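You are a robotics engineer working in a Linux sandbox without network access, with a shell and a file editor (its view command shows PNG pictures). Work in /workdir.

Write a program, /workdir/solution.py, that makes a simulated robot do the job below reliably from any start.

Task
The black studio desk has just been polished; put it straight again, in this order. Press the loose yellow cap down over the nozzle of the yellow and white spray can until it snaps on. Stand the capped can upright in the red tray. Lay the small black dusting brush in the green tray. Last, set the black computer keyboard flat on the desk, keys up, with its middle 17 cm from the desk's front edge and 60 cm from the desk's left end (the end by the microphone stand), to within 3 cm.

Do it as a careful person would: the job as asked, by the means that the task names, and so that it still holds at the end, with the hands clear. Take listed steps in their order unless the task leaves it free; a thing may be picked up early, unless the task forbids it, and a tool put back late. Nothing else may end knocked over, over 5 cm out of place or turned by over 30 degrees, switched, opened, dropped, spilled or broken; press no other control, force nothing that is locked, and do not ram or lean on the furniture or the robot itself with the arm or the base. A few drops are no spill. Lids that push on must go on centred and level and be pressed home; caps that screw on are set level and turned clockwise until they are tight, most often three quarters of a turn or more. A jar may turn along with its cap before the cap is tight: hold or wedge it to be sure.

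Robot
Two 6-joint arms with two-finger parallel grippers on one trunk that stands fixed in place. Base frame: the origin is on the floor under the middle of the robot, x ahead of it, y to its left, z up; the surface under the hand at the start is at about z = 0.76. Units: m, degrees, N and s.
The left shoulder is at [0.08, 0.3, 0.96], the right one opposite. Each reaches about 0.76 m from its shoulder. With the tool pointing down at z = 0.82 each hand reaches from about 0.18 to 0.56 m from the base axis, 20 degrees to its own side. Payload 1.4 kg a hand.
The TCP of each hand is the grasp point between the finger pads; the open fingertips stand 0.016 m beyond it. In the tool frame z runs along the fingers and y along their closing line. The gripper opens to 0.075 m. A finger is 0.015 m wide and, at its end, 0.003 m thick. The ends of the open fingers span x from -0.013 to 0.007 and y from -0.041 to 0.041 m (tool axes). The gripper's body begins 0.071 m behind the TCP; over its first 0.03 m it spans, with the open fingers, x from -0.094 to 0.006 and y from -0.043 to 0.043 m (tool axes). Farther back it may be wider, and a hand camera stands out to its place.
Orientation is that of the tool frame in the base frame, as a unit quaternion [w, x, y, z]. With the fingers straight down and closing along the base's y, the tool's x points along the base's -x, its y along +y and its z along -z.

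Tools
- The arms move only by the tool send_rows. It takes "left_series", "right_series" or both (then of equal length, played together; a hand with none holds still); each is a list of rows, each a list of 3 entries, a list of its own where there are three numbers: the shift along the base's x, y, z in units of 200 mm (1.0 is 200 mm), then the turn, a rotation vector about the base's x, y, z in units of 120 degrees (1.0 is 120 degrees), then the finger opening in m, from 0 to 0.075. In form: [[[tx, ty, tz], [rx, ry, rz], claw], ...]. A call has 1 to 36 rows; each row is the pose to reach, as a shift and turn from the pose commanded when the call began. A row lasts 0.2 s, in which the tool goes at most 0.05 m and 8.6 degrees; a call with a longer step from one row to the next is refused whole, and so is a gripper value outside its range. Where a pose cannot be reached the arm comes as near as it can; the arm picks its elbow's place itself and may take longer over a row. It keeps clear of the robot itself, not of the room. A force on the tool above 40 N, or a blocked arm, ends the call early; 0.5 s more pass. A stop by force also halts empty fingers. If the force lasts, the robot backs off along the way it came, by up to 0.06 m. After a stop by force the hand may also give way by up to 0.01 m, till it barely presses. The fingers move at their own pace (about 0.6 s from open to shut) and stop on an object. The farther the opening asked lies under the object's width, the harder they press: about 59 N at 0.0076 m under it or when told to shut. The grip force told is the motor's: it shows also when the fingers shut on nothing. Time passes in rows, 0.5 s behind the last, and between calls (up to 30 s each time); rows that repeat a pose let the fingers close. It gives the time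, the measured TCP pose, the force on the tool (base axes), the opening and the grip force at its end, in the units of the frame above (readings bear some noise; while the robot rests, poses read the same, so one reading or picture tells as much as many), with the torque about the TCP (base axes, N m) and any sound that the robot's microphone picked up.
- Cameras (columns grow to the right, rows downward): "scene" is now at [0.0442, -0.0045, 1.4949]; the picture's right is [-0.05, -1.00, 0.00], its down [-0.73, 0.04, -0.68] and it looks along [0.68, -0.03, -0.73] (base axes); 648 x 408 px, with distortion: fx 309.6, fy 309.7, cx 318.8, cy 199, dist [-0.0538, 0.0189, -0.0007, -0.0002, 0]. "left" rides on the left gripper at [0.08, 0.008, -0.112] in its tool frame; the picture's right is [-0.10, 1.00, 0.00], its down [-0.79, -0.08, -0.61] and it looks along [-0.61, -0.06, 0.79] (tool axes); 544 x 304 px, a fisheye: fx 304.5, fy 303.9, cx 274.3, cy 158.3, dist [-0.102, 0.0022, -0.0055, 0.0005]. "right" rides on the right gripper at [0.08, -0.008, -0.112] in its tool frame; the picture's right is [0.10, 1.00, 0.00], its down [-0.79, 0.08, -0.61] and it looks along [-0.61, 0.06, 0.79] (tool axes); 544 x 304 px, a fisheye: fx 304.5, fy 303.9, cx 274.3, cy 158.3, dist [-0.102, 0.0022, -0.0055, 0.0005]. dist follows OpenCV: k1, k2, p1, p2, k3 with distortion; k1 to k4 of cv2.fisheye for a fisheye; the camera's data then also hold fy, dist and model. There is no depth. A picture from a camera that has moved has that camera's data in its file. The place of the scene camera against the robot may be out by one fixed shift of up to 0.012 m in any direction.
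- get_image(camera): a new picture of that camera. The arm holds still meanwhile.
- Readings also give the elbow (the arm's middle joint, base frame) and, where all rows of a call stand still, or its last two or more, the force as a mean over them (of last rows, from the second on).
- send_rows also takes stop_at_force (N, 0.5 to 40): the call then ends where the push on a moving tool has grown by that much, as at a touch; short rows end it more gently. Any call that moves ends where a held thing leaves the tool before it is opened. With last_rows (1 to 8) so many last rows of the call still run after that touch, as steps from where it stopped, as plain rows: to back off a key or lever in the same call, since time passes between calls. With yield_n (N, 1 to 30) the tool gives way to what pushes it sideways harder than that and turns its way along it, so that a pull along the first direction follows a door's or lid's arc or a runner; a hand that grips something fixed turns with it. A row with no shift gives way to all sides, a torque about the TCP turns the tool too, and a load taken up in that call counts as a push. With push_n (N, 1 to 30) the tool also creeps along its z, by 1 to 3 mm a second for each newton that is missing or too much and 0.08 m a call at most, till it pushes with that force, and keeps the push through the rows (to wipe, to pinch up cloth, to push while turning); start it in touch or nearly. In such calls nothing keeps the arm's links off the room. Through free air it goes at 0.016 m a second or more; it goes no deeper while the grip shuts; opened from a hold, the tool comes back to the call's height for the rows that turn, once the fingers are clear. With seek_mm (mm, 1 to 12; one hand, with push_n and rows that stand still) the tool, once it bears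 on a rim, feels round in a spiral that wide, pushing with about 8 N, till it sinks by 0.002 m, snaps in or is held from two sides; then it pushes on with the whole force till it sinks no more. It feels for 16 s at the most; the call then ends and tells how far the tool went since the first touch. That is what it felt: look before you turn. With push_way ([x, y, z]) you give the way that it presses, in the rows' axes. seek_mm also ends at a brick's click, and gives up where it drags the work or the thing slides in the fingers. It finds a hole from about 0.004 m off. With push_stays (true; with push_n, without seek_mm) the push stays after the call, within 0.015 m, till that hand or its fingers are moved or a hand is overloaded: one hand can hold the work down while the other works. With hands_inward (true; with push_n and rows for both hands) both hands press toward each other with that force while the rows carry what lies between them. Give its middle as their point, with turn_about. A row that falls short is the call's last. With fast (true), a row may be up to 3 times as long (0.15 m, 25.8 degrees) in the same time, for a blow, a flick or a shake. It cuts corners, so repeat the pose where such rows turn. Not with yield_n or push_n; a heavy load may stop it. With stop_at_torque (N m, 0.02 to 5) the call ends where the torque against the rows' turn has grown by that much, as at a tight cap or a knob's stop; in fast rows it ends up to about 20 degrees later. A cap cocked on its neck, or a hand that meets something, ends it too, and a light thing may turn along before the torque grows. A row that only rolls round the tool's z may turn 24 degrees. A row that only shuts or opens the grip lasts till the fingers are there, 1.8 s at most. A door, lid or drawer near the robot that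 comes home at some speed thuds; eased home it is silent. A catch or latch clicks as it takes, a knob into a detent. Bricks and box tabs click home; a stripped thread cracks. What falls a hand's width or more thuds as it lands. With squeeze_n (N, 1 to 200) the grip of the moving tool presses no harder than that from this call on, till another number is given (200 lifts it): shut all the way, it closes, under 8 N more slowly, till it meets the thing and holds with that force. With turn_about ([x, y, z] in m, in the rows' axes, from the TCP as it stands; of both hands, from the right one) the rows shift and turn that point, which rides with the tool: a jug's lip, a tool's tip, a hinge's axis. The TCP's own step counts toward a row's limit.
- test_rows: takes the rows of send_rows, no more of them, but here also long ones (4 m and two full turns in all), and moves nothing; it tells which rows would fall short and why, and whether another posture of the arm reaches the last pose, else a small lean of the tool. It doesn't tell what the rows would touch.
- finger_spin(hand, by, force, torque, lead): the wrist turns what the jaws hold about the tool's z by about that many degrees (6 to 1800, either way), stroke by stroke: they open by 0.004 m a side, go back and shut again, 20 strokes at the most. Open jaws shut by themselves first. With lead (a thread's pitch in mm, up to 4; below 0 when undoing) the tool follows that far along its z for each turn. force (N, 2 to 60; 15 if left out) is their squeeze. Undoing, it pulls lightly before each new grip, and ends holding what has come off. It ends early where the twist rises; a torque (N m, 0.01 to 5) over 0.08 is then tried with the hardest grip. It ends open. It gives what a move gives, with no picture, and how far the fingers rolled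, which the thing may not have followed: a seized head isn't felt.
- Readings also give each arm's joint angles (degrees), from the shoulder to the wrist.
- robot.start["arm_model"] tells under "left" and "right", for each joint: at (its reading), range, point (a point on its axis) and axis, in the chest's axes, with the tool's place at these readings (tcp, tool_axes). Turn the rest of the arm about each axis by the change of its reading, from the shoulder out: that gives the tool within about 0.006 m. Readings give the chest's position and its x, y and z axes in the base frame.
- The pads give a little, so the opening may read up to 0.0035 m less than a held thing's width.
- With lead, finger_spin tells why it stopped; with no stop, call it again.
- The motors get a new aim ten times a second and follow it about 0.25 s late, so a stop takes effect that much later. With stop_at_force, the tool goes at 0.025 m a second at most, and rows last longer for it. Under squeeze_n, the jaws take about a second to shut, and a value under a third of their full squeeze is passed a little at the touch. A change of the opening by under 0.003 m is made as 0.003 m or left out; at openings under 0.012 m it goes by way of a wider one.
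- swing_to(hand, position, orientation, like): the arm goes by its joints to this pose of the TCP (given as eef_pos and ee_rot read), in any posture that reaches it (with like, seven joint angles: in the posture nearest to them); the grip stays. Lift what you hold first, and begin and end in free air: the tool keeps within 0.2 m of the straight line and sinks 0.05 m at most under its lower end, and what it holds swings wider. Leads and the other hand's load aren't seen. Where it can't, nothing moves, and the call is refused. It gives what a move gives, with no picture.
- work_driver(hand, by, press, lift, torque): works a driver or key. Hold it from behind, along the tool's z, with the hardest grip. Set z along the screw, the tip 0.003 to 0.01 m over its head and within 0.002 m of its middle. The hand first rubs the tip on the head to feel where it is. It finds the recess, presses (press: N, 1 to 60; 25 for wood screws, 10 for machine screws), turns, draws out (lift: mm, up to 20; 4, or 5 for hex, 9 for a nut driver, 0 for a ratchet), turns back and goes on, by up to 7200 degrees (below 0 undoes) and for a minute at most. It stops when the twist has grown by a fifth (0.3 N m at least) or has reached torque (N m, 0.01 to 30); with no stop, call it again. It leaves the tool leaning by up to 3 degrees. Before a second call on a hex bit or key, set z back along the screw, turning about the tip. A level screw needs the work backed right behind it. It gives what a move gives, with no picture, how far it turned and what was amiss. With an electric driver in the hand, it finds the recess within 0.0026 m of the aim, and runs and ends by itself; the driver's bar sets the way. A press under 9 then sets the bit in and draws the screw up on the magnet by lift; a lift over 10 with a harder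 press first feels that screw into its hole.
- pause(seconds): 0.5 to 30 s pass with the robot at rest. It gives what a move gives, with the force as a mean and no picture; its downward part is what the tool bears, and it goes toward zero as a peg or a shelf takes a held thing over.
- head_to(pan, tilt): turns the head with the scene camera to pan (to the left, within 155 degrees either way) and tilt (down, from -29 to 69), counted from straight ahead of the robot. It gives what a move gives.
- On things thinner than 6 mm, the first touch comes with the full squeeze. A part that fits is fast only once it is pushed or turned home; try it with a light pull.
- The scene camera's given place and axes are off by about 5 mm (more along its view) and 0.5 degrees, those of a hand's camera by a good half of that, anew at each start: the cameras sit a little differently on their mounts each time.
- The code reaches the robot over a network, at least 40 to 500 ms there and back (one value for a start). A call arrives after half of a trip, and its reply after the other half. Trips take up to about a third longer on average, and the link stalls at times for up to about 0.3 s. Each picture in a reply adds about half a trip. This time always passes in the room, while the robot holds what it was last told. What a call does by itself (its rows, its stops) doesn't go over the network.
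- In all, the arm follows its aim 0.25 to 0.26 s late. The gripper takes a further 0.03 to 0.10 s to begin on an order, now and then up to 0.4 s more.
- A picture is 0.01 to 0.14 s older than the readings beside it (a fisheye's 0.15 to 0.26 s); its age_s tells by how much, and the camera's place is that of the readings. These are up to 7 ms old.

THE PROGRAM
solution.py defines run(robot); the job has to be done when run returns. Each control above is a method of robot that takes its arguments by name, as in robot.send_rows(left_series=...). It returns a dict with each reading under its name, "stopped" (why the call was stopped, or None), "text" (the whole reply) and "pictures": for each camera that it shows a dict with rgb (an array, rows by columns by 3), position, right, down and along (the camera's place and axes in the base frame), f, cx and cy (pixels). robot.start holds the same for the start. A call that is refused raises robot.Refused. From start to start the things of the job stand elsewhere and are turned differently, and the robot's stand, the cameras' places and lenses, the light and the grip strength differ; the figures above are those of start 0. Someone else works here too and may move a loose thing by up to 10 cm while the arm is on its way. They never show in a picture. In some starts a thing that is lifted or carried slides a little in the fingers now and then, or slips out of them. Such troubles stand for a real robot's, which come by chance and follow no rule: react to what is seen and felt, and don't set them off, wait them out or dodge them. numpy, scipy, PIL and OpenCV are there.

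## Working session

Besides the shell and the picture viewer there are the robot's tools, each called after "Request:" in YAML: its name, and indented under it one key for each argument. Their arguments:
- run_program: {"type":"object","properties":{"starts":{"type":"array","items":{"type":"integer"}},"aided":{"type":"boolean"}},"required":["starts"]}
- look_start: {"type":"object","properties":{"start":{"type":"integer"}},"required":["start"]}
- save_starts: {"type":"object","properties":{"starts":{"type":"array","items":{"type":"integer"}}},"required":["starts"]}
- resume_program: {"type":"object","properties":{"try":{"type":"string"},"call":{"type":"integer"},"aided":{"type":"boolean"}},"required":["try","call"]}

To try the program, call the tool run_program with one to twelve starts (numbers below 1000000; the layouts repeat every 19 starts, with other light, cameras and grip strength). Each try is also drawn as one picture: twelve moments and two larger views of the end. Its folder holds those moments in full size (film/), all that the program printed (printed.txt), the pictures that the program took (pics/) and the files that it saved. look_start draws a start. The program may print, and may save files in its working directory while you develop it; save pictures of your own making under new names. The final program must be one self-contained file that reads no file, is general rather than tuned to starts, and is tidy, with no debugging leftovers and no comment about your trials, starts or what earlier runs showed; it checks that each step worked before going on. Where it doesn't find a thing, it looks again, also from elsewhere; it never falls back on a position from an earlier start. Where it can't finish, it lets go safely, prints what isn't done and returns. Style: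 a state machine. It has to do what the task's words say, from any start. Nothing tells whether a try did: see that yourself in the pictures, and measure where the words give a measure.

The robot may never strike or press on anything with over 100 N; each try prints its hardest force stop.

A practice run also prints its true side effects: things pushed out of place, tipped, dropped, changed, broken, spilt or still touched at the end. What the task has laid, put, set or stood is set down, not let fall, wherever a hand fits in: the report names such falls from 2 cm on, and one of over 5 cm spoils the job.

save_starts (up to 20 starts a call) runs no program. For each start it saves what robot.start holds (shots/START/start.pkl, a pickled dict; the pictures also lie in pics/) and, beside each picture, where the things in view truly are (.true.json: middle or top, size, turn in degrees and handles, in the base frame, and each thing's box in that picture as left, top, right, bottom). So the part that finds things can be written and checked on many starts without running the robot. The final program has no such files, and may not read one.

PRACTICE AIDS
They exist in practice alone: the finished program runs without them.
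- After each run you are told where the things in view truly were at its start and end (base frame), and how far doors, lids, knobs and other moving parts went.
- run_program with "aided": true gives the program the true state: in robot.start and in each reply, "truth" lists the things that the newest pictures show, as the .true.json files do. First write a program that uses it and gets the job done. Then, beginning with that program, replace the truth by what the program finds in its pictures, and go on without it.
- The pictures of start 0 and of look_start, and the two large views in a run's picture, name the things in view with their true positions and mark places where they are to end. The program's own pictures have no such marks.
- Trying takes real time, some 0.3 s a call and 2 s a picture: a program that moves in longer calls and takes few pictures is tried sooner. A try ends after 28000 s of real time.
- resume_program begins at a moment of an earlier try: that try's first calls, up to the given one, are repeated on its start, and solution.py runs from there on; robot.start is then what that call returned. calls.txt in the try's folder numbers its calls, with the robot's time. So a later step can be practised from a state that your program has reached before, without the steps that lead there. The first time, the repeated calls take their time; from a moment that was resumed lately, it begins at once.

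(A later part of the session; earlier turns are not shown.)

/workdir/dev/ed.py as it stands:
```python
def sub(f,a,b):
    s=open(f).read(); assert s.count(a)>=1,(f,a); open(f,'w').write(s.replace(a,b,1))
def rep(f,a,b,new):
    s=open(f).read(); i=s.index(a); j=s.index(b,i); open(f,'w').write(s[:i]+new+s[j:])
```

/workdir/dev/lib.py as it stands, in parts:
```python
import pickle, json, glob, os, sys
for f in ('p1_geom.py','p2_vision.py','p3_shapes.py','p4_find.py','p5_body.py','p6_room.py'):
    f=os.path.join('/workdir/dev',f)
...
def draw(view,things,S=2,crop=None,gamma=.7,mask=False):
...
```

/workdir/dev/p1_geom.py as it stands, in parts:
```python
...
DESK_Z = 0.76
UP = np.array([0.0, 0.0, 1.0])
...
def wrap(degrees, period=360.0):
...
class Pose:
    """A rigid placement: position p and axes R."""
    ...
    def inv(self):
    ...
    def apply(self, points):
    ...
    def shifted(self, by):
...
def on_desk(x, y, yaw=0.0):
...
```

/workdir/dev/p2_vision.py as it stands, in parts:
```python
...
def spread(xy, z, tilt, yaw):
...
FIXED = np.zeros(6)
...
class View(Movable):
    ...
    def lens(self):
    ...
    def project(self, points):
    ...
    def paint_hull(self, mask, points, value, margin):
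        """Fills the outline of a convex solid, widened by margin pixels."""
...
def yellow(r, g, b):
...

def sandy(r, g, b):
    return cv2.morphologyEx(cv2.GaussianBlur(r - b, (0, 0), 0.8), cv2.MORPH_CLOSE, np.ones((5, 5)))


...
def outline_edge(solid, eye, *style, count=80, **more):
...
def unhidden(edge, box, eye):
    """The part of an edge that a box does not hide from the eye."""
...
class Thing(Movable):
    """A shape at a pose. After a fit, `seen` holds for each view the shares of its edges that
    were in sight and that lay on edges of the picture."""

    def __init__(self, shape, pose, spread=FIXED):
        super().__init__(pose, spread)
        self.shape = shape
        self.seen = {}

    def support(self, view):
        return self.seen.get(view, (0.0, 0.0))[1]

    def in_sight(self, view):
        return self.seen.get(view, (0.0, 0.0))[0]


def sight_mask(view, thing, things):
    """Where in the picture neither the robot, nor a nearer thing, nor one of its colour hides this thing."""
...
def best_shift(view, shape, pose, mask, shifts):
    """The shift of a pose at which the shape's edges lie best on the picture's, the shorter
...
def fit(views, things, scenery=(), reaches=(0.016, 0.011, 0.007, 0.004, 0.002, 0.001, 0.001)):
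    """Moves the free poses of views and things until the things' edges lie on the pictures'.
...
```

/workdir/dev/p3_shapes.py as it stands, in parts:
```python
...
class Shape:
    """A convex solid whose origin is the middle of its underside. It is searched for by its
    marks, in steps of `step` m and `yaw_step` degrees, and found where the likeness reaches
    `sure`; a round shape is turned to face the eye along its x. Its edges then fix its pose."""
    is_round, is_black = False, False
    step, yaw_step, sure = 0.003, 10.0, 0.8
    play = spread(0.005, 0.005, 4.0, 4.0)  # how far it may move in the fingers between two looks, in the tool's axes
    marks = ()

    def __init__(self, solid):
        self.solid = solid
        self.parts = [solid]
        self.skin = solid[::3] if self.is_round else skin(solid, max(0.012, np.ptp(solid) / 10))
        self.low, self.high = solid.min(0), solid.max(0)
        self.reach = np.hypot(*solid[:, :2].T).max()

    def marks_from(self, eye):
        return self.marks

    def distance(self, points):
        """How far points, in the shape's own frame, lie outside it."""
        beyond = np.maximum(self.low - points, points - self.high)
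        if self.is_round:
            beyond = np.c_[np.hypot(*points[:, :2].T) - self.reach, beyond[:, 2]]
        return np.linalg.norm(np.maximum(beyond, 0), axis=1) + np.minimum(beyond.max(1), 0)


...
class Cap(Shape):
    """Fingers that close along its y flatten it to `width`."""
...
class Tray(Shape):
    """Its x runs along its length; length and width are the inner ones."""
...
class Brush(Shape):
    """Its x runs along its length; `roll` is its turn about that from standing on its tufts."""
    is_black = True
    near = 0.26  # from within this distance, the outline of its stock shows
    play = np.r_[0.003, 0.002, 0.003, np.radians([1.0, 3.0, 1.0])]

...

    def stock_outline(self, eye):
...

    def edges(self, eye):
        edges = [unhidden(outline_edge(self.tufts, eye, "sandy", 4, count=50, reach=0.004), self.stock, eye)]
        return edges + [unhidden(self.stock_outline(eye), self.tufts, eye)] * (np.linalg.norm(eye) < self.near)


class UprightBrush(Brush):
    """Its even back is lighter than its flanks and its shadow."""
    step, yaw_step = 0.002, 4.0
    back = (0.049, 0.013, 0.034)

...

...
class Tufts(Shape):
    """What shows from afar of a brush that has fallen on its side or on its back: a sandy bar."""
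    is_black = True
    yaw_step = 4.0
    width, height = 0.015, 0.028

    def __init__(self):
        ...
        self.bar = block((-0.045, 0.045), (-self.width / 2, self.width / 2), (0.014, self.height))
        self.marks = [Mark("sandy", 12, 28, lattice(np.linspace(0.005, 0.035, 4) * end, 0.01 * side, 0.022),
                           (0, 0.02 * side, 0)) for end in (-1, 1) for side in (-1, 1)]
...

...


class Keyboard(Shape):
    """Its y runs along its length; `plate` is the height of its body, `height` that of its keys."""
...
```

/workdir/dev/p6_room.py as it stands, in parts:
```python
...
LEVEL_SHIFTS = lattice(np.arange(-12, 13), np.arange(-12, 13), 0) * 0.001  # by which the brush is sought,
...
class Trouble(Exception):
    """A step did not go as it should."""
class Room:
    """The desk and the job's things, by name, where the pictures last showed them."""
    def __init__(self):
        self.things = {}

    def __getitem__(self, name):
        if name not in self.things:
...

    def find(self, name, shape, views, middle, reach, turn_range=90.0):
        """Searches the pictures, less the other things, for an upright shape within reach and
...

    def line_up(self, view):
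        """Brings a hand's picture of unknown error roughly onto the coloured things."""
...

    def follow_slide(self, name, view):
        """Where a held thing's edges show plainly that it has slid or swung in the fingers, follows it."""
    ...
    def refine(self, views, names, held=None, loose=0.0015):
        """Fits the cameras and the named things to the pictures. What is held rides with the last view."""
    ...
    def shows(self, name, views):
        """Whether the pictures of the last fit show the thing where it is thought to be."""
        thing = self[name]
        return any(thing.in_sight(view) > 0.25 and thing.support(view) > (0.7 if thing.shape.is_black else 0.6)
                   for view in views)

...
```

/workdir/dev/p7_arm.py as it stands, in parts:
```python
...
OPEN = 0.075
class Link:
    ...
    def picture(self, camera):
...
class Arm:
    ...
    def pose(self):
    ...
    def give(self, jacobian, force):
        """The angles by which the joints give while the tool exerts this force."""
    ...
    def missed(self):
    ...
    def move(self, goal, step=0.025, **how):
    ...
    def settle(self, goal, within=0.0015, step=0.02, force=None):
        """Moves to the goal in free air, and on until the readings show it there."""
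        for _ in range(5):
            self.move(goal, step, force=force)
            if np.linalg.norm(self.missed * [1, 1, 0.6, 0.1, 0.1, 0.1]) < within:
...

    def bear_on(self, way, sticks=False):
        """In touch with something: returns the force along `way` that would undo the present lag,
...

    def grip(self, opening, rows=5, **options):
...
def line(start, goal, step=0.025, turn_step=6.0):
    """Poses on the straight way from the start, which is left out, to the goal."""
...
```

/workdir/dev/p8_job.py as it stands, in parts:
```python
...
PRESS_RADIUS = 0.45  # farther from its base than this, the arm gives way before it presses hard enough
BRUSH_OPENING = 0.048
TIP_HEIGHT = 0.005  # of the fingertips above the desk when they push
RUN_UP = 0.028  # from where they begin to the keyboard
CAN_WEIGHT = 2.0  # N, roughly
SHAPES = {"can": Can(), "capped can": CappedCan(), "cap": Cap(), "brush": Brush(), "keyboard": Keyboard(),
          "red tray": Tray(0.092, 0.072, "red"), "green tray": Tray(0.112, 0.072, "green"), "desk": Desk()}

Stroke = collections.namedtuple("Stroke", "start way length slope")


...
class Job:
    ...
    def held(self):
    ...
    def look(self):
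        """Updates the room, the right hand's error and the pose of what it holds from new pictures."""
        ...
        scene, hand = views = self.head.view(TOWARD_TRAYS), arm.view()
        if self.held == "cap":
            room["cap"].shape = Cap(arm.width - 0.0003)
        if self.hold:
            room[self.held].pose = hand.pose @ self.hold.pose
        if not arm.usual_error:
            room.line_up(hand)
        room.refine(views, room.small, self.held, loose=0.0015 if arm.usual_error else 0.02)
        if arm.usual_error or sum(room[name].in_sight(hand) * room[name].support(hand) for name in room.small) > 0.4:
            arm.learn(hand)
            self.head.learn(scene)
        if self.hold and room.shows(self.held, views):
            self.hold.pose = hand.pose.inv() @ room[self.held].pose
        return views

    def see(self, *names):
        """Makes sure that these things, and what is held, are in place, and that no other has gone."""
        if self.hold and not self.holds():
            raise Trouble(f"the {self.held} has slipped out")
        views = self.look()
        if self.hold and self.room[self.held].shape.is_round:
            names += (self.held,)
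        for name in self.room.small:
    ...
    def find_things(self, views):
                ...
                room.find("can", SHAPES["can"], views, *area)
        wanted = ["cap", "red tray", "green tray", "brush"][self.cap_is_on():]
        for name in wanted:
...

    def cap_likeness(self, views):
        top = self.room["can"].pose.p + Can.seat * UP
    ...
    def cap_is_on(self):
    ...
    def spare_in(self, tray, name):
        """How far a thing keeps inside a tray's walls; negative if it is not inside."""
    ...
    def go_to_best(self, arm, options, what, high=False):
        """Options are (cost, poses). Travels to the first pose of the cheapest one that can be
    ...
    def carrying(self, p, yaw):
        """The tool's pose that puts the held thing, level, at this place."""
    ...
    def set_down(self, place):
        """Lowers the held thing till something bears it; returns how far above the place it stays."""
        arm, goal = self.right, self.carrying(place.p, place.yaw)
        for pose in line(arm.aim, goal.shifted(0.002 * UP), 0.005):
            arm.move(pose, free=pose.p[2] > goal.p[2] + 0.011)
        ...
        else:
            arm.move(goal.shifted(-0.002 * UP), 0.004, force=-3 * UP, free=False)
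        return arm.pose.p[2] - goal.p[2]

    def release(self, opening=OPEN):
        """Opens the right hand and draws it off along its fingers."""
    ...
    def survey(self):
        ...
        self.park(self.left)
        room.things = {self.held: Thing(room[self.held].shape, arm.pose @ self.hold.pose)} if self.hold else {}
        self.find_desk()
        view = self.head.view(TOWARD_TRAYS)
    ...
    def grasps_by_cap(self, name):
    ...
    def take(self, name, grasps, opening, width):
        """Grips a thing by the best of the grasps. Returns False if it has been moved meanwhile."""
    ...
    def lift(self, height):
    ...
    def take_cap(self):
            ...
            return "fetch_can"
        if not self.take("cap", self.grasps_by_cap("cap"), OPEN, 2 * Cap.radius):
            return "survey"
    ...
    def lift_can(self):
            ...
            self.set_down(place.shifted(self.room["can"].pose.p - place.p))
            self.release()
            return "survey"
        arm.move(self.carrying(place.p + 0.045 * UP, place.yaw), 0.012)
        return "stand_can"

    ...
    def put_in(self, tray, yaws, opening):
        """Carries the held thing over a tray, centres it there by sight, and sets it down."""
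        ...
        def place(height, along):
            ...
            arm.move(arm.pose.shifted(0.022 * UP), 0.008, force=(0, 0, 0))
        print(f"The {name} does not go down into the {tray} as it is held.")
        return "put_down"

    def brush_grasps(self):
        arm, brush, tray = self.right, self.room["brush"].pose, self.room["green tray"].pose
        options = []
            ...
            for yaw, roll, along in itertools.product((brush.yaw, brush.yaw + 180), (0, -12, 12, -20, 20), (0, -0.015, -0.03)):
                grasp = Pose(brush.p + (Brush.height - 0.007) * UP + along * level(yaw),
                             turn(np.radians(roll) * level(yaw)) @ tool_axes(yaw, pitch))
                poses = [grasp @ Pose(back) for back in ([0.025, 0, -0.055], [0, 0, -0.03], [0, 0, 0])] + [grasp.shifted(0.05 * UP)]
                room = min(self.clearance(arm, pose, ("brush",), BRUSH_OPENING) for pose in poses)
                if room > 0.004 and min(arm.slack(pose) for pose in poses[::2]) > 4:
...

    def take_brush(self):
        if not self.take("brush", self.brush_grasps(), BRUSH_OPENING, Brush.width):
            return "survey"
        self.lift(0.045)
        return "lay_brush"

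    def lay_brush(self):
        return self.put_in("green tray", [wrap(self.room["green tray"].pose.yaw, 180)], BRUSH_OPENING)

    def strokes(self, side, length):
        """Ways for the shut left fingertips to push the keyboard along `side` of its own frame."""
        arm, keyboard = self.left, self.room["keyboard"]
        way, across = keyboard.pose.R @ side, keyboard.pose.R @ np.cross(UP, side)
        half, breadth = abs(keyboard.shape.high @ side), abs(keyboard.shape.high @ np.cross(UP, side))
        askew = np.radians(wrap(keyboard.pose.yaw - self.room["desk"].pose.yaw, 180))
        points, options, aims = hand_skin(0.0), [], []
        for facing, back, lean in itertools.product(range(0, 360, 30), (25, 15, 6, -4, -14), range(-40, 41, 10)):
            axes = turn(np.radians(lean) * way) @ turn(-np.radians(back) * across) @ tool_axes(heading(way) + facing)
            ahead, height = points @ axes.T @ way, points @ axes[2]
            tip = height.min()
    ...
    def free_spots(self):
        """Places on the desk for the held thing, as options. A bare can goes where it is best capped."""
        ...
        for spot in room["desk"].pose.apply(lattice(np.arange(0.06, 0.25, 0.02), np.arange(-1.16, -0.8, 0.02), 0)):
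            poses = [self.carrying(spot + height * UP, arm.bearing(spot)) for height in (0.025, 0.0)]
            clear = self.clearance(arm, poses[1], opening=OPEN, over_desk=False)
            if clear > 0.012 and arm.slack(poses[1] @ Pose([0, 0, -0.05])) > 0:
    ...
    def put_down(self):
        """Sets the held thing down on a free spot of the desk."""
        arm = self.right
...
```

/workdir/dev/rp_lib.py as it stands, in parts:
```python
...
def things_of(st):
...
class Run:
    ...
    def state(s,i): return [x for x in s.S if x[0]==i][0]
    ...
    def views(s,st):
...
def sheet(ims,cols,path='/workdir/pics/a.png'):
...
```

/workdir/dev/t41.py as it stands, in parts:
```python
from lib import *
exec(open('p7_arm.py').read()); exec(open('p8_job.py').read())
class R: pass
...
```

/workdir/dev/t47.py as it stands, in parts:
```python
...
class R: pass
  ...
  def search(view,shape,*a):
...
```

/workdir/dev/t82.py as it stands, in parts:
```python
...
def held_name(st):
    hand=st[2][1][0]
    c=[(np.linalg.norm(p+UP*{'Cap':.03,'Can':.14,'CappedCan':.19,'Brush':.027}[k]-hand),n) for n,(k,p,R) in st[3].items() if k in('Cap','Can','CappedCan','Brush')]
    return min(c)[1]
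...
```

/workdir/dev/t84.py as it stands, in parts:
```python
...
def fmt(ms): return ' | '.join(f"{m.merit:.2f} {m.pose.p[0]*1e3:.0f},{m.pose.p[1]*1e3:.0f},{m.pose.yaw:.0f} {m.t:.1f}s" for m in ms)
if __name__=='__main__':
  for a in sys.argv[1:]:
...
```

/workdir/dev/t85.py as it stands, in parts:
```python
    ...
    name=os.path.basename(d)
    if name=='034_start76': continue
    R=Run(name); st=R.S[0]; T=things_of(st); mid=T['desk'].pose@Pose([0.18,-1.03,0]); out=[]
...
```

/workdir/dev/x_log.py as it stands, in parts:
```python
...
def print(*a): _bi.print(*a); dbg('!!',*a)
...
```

```bash
cd /workdir/dev; cat > e_tmp.py <<'E'
from ed import *
sub('p2_vision.py','''def sandy(r, g, b):
    return cv2.morphologyEx(cv2.GaussianBlur(r - b, (0, 0), 0.8)''','''def sandy(r, g, b):
    return cv2.morphologyEx(cv2.GaussianBlur(yellow(r, g, b), (0, 0), 0.8)''')
sub('p3_shapes.py','"sandy", 12, 28','"sandy", 9, 22'); sub('p3_shapes.py','"sandy", 12, 28','"sandy", 9, 22')
sub('p2_vision.py','''    """A shape at a pose. After a fit, `seen` holds for each view the shares of its edges that
    were in sight and that lay on edges of the picture."""

    def __init__(self, shape, pose, spread=FIXED):
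        super().__init__(pose, spread)
        self.shape = shape
''','''    """A shape at a pose, found with some `merit`. After a fit, `seen` holds for each view the
    shares of its edges that were in sight and that lay on edges of the picture."""

    def __init__(self, shape, pose, merit=1.0):
        super().__init__(pose, FIXED)
        self.shape, self.merit = shape, merit
''')
rep('p6_room.py','    def find(self','    def line_up','''    def match(self, name, shape, views, middle, reach, turn_range=90.0):
        """Searches the pictures, less the other things, for an upright shape within reach and
        turn_range of the pose `middle`; returns what is most like it."""
        yaws, matches = middle.yaw + np.arange(-turn_range, turn_range, shape.yaw_step), []
        beside_trays = shape.is_black and middle.p[2] < DESK_Z + Tray.floor / 2
        others = [thing for other, thing in self.things.items() if other != name]
        for view in views:
            mask = view.free.copy()
            for other in others:
                for part in other.shape.parts if beside_trays or not isinstance(other.shape, Tray) else ():
                    view.paint_hull(mask, other.pose.apply(part), 0, 1)
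            matches.append(search(view, shape, mask, middle.p, reach, yaws))
        best = max(matches, key=lambda match: match.merit)
        return Thing(shape, best.pose, best.merit)

    def keep(self, name, *matches):
        """Takes the best of the matches for the thing, or forgets it if none is good enough."""
        self.things.pop(name, None)
        best = max(matches, key=lambda thing: thing.merit)
        if best.merit >= best.shape.sure:
            self.things[name] = best
        return name in self

    def find(self, name, *how):
        return self.keep(name, self.match(name, *how))

    def tell_how_brush_lies(self, view):
        """From a near view of a fallen brush's tufts, finds where its stock is."""
        tufts, options = self.things.pop("brush"), []
        others, view.spread = list(self.things.values()), FIXED
        for shape in FALLEN_BRUSHES.values():
            thing = Thing(shape, tufts.pose @ Pose([0, -shape.tufts[:, 1].mean(), 0]))
            _, thing.pose = best_shift(view, shape, thing.pose, sight_mask(view, thing, others), LEVEL_SHIFTS)
            thing.prior, thing.spread = thing.pose, spread(0.003, 0.0, 0.0, 4.0)
            fit([view], [thing], others)
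            options.append(thing)
        self.options = options
        self.things["brush"] = max(options, key=lambda thing: thing.support(view))

''')
sub('p3_shapes.py','class UprightBrush(Brush)','''FALLEN_BRUSHES = {roll: Brush(roll) for roll in (90, -90, 180)}


class UprightBrush(Brush)''')
E
python e_tmp.py; cat > t87.py <<'E'
from t84 import *
def tell(R,i,guess):
    st=R.state(i); T=things_of(st); s,v=R.views(st); room=Room(); room.things=T
    room.find('brush',Tufts(),[v],guess,0.04); m=room['brush'].merit
    room.refine([s,v],['brush'],loose=0.02); sup=room['brush'].support(v)
    room.tell_how_brush_lies(v)
    print(i,f"tufts {m:.2f} sup {sup:.2f} d {np.linalg.norm(v.lens.p-guess.p):.2f}",[(t.shape.roll,round(t.support(v),2),(t.pose.p[:2]*1e3).round().tolist(),round(t.pose.yaw)) for t in room.options])
    return v,room
if __name__=='__main__':
    R=Run('034_start76'); ims=[]
    for i in (192,219,223):
        v,room=tell(R,i,on_desk(0.385,-0.212))
        for t in room.options:
            c=v.project(t.pose.p); x0=int(np.clip(c[0]-80,0,344)); y0=int(np.clip(c[1]-80,0,124))
            ims.append(draw(v,[t],S=1.8,crop=(x0,y0,x0+160,y0+160),gamma=.6))
    sheet(ims,5)
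E
ulimit -v 3000000; python t87.py;  python t84.py 034_start76:{170,187,204,209,214,146,150}; python t85.py
```

```text
034_start76:170 scene 0.76 633,-115,14 0.6s | 0.90 382,-213,46 0.3s
034_start76:170 right 0.83 394,-227,34 0.6s | 0.94 388,-210,46 0.3s
034_start76:187 scene 0.76 641,-111,14 0.6s | 0.90 382,-213,38 0.3s
034_start76:187 right 0.88 390,-229,34 0.7s | 0.94 391,-207,46 0.3s
034_start76:204 scene 0.76 635,-106,-2 0.6s | 0.90 382,-215,38 0.3s
034_start76:204 right 0.82 394,-226,34 0.6s | 0.94 388,-209,42 0.3s
034_start76:209 scene 0.76 633,-114,14 0.7s | 1.00 382,-212,46 0.3s
034_start76:209 right 0.80 617,-300,-2 0.7s | 0.94 391,-209,46 0.3s
034_start76:214 scene 0.80 338,-180,-14 0.6s | 0.63 376,-209,38 0.3s
034_start76:214 right 0.82 396,-222,38 0.6s | 0.90 391,-203,38 0.3s
034_start76:146 scene 0.75 641,-111,14 0.6s | 0.47 652,-128,18 0.3s
034_start76:146 right 0.73 450,-109,38 0.6s | 0.43 322,-448,-90 0.3s
034_start76:150 scene 0.81 575,-441,2 0.6s | 0.49 652,-128,18 0.3s
034_start76:150 right 0.78 336,-203,38 0.6s | 0.60 322,-279,78 0.3s
355 0.59 d285 0.57 d127 | 357 0.51 d151 0.51 d190 | 358 0.60 d216 0.58 d243 | 360 0.65 d282 0.58 d265 | 361 0.45 d172 0.51 d225 | 362 0.50 d227 0.62 d193 | 363 0.47 d105 0.49 d126 | 364 0.67 d271 0.51 d142 | 365 0.48 d103 0.63 d239 | 366 0.43 d208 0.65 d148 | 367 0.52 d303 0.54 d256 | 373 0.46 d131 0.51 d156 | 448 0.63 d239 0.47 d290 | 457 0.51 d156 0.56 d141 | 459 0.52 d228 0.54 d261 | 464 0.68 d273 0.51 d143 | 468 0.52 d134 0.60 d199 | 469 0.49 d272 0.54 d171 | 470 0.55 d110 0.55 d240 | 471 0.50 d73 0.52 d267 | 472 0.52 d185 0.51 d230 | 474 0.68 d264 0.54 d171 | 475 0.55 d294 0.49 d245 | Traceback (most recent call last):
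  File "/workdir/dev/t87.py", line 12, in <module>
    v,room=tell(R,i,on_desk(0.385,-0.212))
           ~~~~^^^^^^^^^^^^^^^^^^^^^^^^^^^
  File "/workdir/dev/t87.py", line 6, in tell
    room.tell_how_brush_lies(v)
    ~~~~~~~~~~~~~~~~~~~~~~~~^^^
  File "/workdir/dev/p6_room.py", line 67, in tell_how_brush_lies
    _, thing.pose = best_shift(view, shape, thing.pose, sight_mask(view, thing, others), LEVEL_SHIFTS)
                    ~~~~~~~~~~^^^^^^^^^^^^^^^^^^^^^^^^^^^^^^^^^^^^^^^^^^^^^^^^^^^^^^^^^^^^^^^^^^^^^^^^
  File "/workdir/dev/p2_vision.py", line 280, in best_shift
    for edge in shape.edges(pose.local(view.lens.p)):
                ~~~~~~~~~~~^^^^^^^^^^^^^^^^^^^^^^^^^
  File "/workdir/dev/p3_shapes.py", line 168, in edges
    return edges + [unhidden(self.stock_outline(eye), self.tufts, eye)] * (np.linalg.norm(eye) < self.near)
                   ~~~~~~~~~~~~~~~~~~~~~~~~~~~~~~~~~~~~~~~~~~~~~~~~~~~~~^~~~~~~~~~~~~~~~~~~~~~~~~~~~~~~~~~~
TypeError: can't multiply sequence by non-int of type 'numpy.bool'
```

View /workdir/pics/a.png

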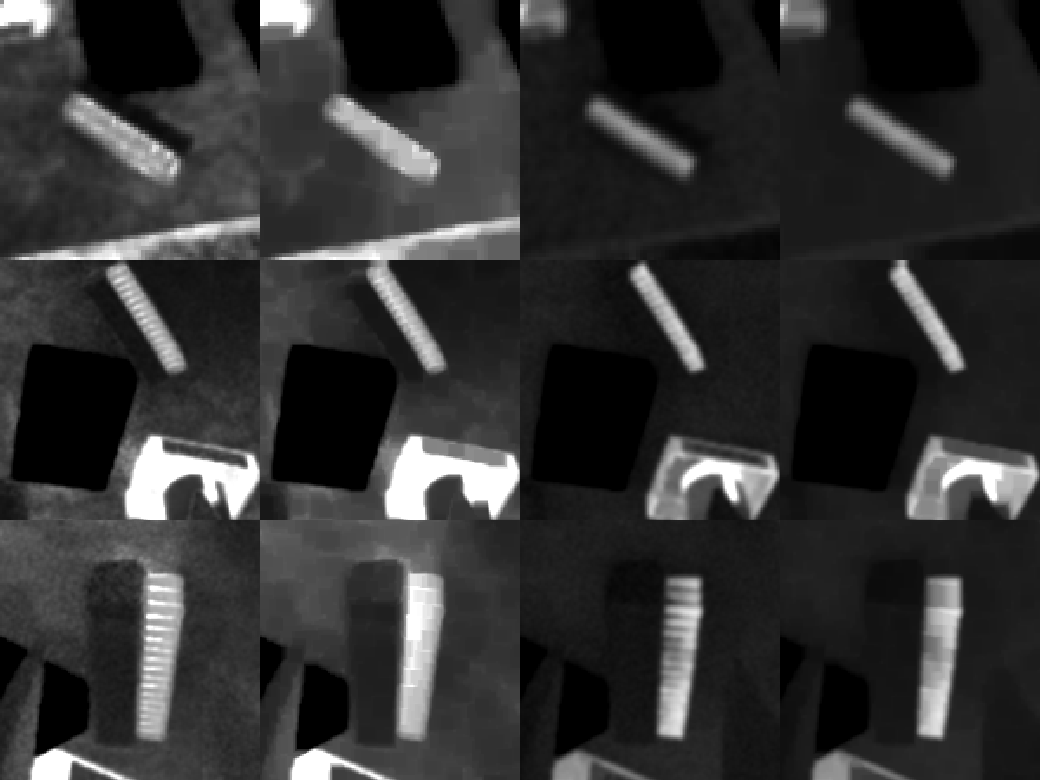

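```bash
cd /workdir/dev; cat > e_tmp.py <<'E'
from ed import *
rep('p3_shapes.py','        edges = [unhidden(outline_edge(self.tufts','\n\n\nFALLEN','''        tufts = unhidden(outline_edge(self.tufts, eye, "sandy", 4, count=50, reach=0.004), self.stock, eye)
        stock = unhidden(self.stock_outline(eye), self.tufts, eye)
        return [tufts, stock] if np.linalg.norm(eye) < self.near else [tufts]''')
E
python e_tmp.py; ulimit -v 3000000; python t87.py
```

```text
192 tufts 0.93 sup 0.56 d 0.23 [(90, np.float64(0.7), [398.0, -214.0], 42), (-90, np.float64(0.57), [385.0, -199.0], 42), (180, np.float64(0.48), [396.0, -223.0], 38)]
219 tufts 0.97 sup 0.36 d 0.23 [(90, np.float64(0.78), [398.0, -217.0], 43), (-90, np.float64(0.62), [382.0, -203.0], 43), (180, np.float64(0.46), [396.0, -221.0], 43)]
223 tufts 0.94 sup 0.40 d 0.19 [(90, np.float64(0.77), [397.0, -217.0], 42), (-90, np.float64(0.65), [384.0, -200.0], 42), (180, np.float64(0.5), [386.0, -205.0], 45)]
```

View /workdir/pics/a.png

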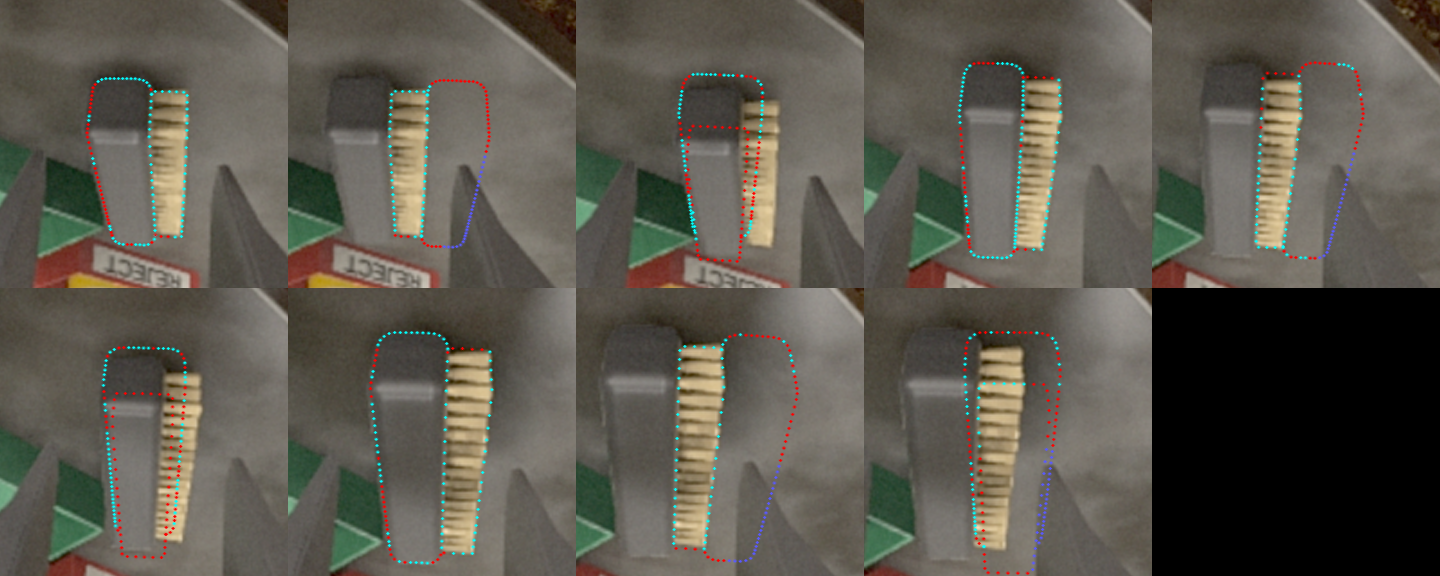

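```bash
cd /workdir/dev; cat > e_tmp.py <<'E'
from ed import *
# shapes
sub('p3_shapes.py','''`sure`; a round shape is turned to face the eye along its x. Its edges then fix its pose."""
    is_round, is_black = False, False
    step, yaw_step, sure = 0.003, 10.0, 0.8
''','''`sure`; a round shape is turned to face the eye along its x. Its edges then fix its pose,
    and confirm it if the share `enough` of them lies on edges of the picture."""
    is_round, is_black = False, False
    step, yaw_step, sure, enough = 0.003, 10.0, 0.8, 0.6
''')
sub('p3_shapes.py','''    is_black = True
    near = 0.26''','''    is_black = True
    enough = 0.55
    near = 0.26''')
sub('p3_shapes.py','''    step, yaw_step = 0.002, 4.0
    back''','''    step, yaw_step, enough = 0.002, 4.0, 0.7
    back''')
sub('p3_shapes.py','''    yaw_step = 4.0
    width, height = 0.015''','''    yaw_step, enough = 4.0, 0.3
    width, height = 0.015''')
# room
sub('p6_room.py','''thing.support(view) > (0.7 if thing.shape.is_black else 0.6)
                   for view in views)''','''thing.support(view) > thing.shape.enough for view in views)''')
sub('p6_room.py','''        self.options = options
        self.things["brush"] = max(options, key=lambda thing: thing.support(view))''','''        self.things["brush"] = max(options, key=lambda thing: thing.in_sight(view) * (thing.support(view) - 0.5))
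        self.options = options''')
sub('p6_room.py','''        self.things = {}

''','''        self.things, self.earlier = {}, {}

    def forget(self):
        self.earlier.update(self.things)
        self.things = {}

''')
sub('p6_room.py','    def tell_how_brush_lies','''    def find_tray(self, name, shape, views, *area):
        """Partly hidden, a tray may fit two ways round: then it counts as turned as it was before."""
        best = self.match(name, shape, views, *area)
        if name in self.earlier:
            as_before = self.match(name, shape, views, self.earlier[name].pose, 0.012, 10.0)
            best = as_before if as_before.merit > max(best.merit - 0.05, shape.sure) else best
        self.keep(name, best)

    def tell_how_brush_lies''')
# arm
rep('p7_arm.py','        for _ in range(5):\n            self.move(goal, step, force=force)','    def bear_on','''        drifts = []
        for _ in range(5):
            drifts.append(self.drift)
            self.move(goal, step, force=force)
            if np.linalg.norm(self.missed * [1, 1, 0.6, 0.1, 0.1, 0.1]) < within:
                return
        if np.linalg.norm(self.missed[:3]) > 0.006:
            self.aim, self.drift = self.pose, drifts[0]
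            raise Trouble(f"the {self.side} hand is held up")
        if np.abs(self.drift - drifts[1]).max() > 1.0:  # what no lead makes up for is a touch, not drift
            self.drift = drifts[1]

''')
# job
J='p8_job.py'
sub(J,'BRUSH_OPENING = 0.048\n','BRUSH_GRIP, BRUSH_PLAY = 0.024, 0.02  # how high it is gripped, and how much wider than it the fingers open\n')
sub(J,'"brush": Brush(), "keyboard": Keyboard(),','"brush": UprightBrush(), "tufts": Tufts(),\n          "keyboard": Keyboard(),')
rep(J,'        if self.held == "cap":\n            room["cap"].shape','        if not arm.usual_error:\n            room.line_up','''        if self.hold:
            room[self.held].pose = hand.pose @ self.hold.pose
            if self.held == "cap":
                room["cap"].shape = Cap(Cap.propped if self.cap_is_propped() else Cap.pinched)
            if not self.cap_is_propped():
                room.follow_slide(self.held, hand)
''')
sub(J,'''        if self.hold and room.shows(self.held, views):
            self.hold.pose = hand.pose.inv() @ room[self.held].pose
        return views
''','''        if self.hold and room.shows(self.held, views):
            self.hold.pose = hand.pose.inv() @ room[self.held].pose
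        elif self.hold:
            room[self.held].pose = hand.pose @ self.hold.pose
        return views

    def cap_is_propped(self):
        """Whether the held cap is over the can's collar, where the fingers no longer flatten it."""
        taken_from_can = self.hold.taken_from.p[2] > DESK_Z + 0.1
        return self.held == "cap" and self.right.width - self.hold.width > (-0.002 if taken_from_can else 0.002)
''')
rep(J,'        wanted = ["cap", "red tray"','    def cap_likeness','''        if "cap" not in room and not self.cap_is_on():
            room.find("cap", SHAPES["cap"], views, *area)
        for name in TRAYS:
            if name not in room:
                room.find_tray(name, SHAPES[name], views, *area)
        if not self.brush_is_plain():
            self.find_brush(views, area)
        if self.held != "can" and self.spare_in("red tray", "can") > -0.008:
            room["can"].pose.p[2] = DESK_Z + Tray.floor
        return (all(name in room for name in ("can", *TRAYS)) and ("cap" in room or self.cap_is_on())
                and self.brush_is_plain())

    def find_brush(self, views, area):
        """Searches the green tray, and then the desk, where the best match of all looks counts."""
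        room = self.room
        so_far = [room["brush"]] if "brush" in room else []
        tray = room["green tray"].pose.shifted(Tray.floor * UP) if "green tray" in room else None
        if tray and room.find("brush", SHAPES["brush"], views, tray, 0.024, 32.0):
            room["brush"].merit = 1.0
        else:
            room.keep("brush", *so_far, *(room.match("brush", SHAPES[kind], views, *area) for kind in ("brush", "tufts")))

    def brush_is_plain(self):
        """Whether its match is better than shadows and streaks on the desk can give."""
        return "brush" in self.room and self.room["brush"].merit > 0.87

''')
sub(J,'\nStroke = coll','TRAYS = ("red tray", "green tray")\n\nStroke = coll')
rep(J,'        for pose in line(arm.aim, goal.shifted(0.002 * UP), 0.005):','        else:\n            arm.move(goal.shifted(-0.002','''        drift = arm.drift
        for pose in line(arm.aim, goal.shifted(0.002 * UP), 0.005):
            arm.move(pose, free=pose.p[2] > goal.p[2] + 0.011 and arm.missed[2] > -0.003)
            if arm.missed[2] < -0.008:
                arm.aim, arm.drift = arm.pose, drift
                break
''')
sub(J,'''        room.things = {self.held: Thing(room[self.held].shape, arm.pose @ self.hold.pose)} if self.hold else {}
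''','''        room.forget()
        if self.hold:
            room.things[self.held] = Thing(room.earlier[self.held].shape, arm.pose @ self.hold.pose)
''')
sub(J,'self.grasps_by_cap("cap"), OPEN, 2 * Cap.radius)','self.grasps_by_cap("cap"), OPEN, Cap.pinched)')
sub(J,'''        print(f"The {name} does not go down into the {tray} as it is held.")
        return "put_down"''','''        self.hold.setbacks += 2
        raise Trouble(f"the {name} does not go down into the {tray} as it is held")''')
sub(J,'''    def brush_grasps(self):
        arm, brush, tray''','''    def brush_grasps(self, opening):
        arm, brush, tray''')
sub(J,'(Brush.height - 0.007) * UP','BRUSH_GRIP * UP')
sub(J,'("brush",), BRUSH_OPENING)','("brush",), opening)')
rep(J,'    def take_brush','    def strokes','''    def take_brush(self):
        room = self.room
        if isinstance(room["brush"].shape, Tufts):
            self.right.grip(OPEN, 1)
            self.go_to_best(self.right, [(cost, poses[:1]) for cost, poses in self.brush_grasps(0.03)], "the brush")
            room.tell_how_brush_lies(self.look()[-1])
        brush = room["brush"]
        opening = brush.shape.width + BRUSH_PLAY
        if not self.take("brush", self.brush_grasps(opening), opening, brush.shape.width):
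            return "survey"
        if abs(wrap(self.hold.taken_from.yaw - brush.pose.yaw)) > 90:  # taken from its other end
            brush.shape = FALLEN_BRUSHES.get(-brush.shape.roll, brush.shape)
        self.lift(0.045)
        return "lay_brush"

    def lay_brush(self):
        return self.put_in("green tray", [wrap(self.room["green tray"].pose.yaw, 180)], self.hold.width + BRUSH_PLAY)

''')
sub(J,'for height in (0.025, 0.0)]\n            clear','for height in (0.035, 0.0)]\n            clear')
rep(J,'        """Sets the held thing down on a free spot of the desk."""','        self.release()\n        return "survey"\n\n    def finish','''        """Sets the held thing down on a free spot of the desk, by feel if it may have slid unseen."""
        arm, by_feel = self.right, self.hold.setbacks >= 3
        *_, place = self.go_to_best(arm, self.free_spots(), "a free spot")
        if not by_feel:
            self.see()
        arm.settle(self.carrying(place.p + 0.03 * UP, place.yaw), 0.004, 0.008)
        if self.set_down(place) > (0.028 if by_feel else 0.008):
            raise Trouble(f"the {self.held} does not come down on the desk")
''')
sub('t82.py',"'Brush':.027}","'Brush':.027,'UprightBrush':.027}")
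E
python e_tmp.py; cat build.sh; cat x_kb.py; cat e10.py | head -30; cat t41.py | head -30
```

```text
#!/bin/bash
cd /workdir/dev; cat p1_geom.py p2_vision.py p3_shapes.py p4_find.py p5_body.py p6_room.py p7_arm.py "$@" > ../solution.py; python -m py_compile ../solution.py

HEAVY=False
_orig=Job.survey
def _survey(self):
    self.keyboard_is_heavy|=HEAVY; _orig(self)
    return 'shift_keyboard' if 'keyboard not in its place' in self.undone else 'end'
Job.survey=_survey

def run(robot):
    r=robot.start; show=lambda t,r: print(t,r['time_s'],r['left_eef_pos'],r['left_ee_rot'],r['left_ft_force'],r['stopped'])
    show('start',r)
    for k in range(3):
        r=robot.pause(seconds=0.5); show('pause',r)
    r=robot.send_rows(left_series=[[[-0.05,0,0.02],[0,0,0],0.0],[[-0.1,0,0.1],[0,0,0],0.0],[[-0.1,0,0.25],[0,0,0],0.0],[[-0.1,0,0.25],[0,0,0],0.0]]); show('back -20 +50',r)
    p,q=list(r['left_eef_pos']),list(r['left_ee_rot'])
    p[0]+=0.01; p[2]+=0.02; print(p,q)
    r=robot.swing_to(hand='left',position=p,orientation=q,like=r['left_joint angles']); show('swing',r); print(r['text'][:300])
    r=robot.pause(seconds=0.5); show('pause',r)
    print(robot.test_rows(left_series=[[[0,0,0],[0,0,0],0.0]])['text'])
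    print(robot.test_rows(left_series=[[[5,0,0],[0,0,0],0.0]])['text'])
from lib import *
exec(open('p7_arm.py').read()); exec(open('p8_job.py').read())
class R: pass
def job_of(s):
    r=R(); r.start=pickle.load(open(f'/workdir/shots/{s}/start.pkl','rb')); j=Job(r)
    T=json.load(open(glob.glob(f'/workdir/shots/{s}/pics/*scene*.true.json')[0]))['things']; t=true_things(T)
    c=t['corner']; t.setdefault('cap',on_desk(c.p[0]+.1,c.p[1]-.905))
    for k,n in dict(corner='desk',red='red tray',green='green tray',can='can',cap='cap',brush='brush',keyboard='keyboard').items():
        p=t[k]
        if k=='keyboard': p=Pose(p.p,about_z(p.yaw+90))
        j.room.things[n]=Thing(SHAPES[n],p)
    return j
if __name__=='__main__':
  for s in range(19):
    j=job_of(s); j.room.things.pop('cap'); j.room.things['can']=Thing(SHAPES['capped can'],j.room['red tray'].pose)
    o=j.brush_grasps(); b=j.room['brush'].pose
    best={}
    for c,p in o:
        pitch=round(np.degrees(np.arccos(-p[2].R[2,2])),-1); best[pitch]=min(best.get(pitch,999),round(c-0.4*abs(pitch-10)))
    print(s,b.p[:2],round(wrap(b.yaw-j.right.bearing(b.p),180)),best)
```

```bash
cd /workdir/dev && ls && wc -l p*.py && cat build.sh
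```

```text
bak33
bak34
base.py
bl.py
brush_looks.pkl
build.sh
e1.py
e10.py
e2.py
e3.py
e4.py
e5.py
e6.py
e7.py
e8.py
e9.py
e_tmp.py
ed.py
lib.py
mont.py
mv.py
old_p7c.py
old_p8.py
old_p8b.py
old_p8c.py
p1_geom.py
p2_vision.py
p3_shapes.py
p4_find.py
p5_body.py
p6_room.py
p7_arm.py
p8_job.py
rp.py
rp_lib.py
show.sh
sm.sh
t1.py
t10.py
t11.py
t12.py
t13.py
t14.py
t15.py
t16.py
t17.py
t18.py
t19.py
t2.py
t20.py
t21.py
t22.py
t23.py
t24.py
t3.py
t30.py
t31.py
t32.py
t33.py
t34.py
t35.py
t36.py
t37.py
t4.py
t40.py
t41.py
t42.py
t43.py
t44.py
t45.py
t46.py
t47.py
t48.py
t49.py
t5.py
t50.py
t51.py
t52.py
t53.py
t54.py
t55.py
t56.py
t57.py
t58.py
t59.py
t6.py
t60.py
t61.py
t62.py
t63.py
t64.py
t65.py
t66.py
t67.py
t68.py
t69.py
t7.py
t70.py
t71.py
t72.py
t73.py
t74.py
t75.py
t76.py
t77.py
t78.py
t79.py
t8.py
t80.py
t81.py
t82.py
t83.py
t84.py
t85.py
t86.py
t87.py
t9.py
x_arm.py
x_dbg.py
x_kb.py
x_log.py
x_tmp.py
  165 p1_geom.py
  351 p2_vision.py
  266 p3_shapes.py
   60 p4_find.py
   37 p5_body.py
  135 p6_room.py
  277 p7_arm.py
  751 p8_job.py
 2042 total
#!/bin/bash
cd /workdir/dev; cat p1_geom.py p2_vision.py p3_shapes.py p4_find.py p5_body.py p6_room.py p7_arm.py "$@" > ../solution.py; python -m py_compile ../solution.py
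```

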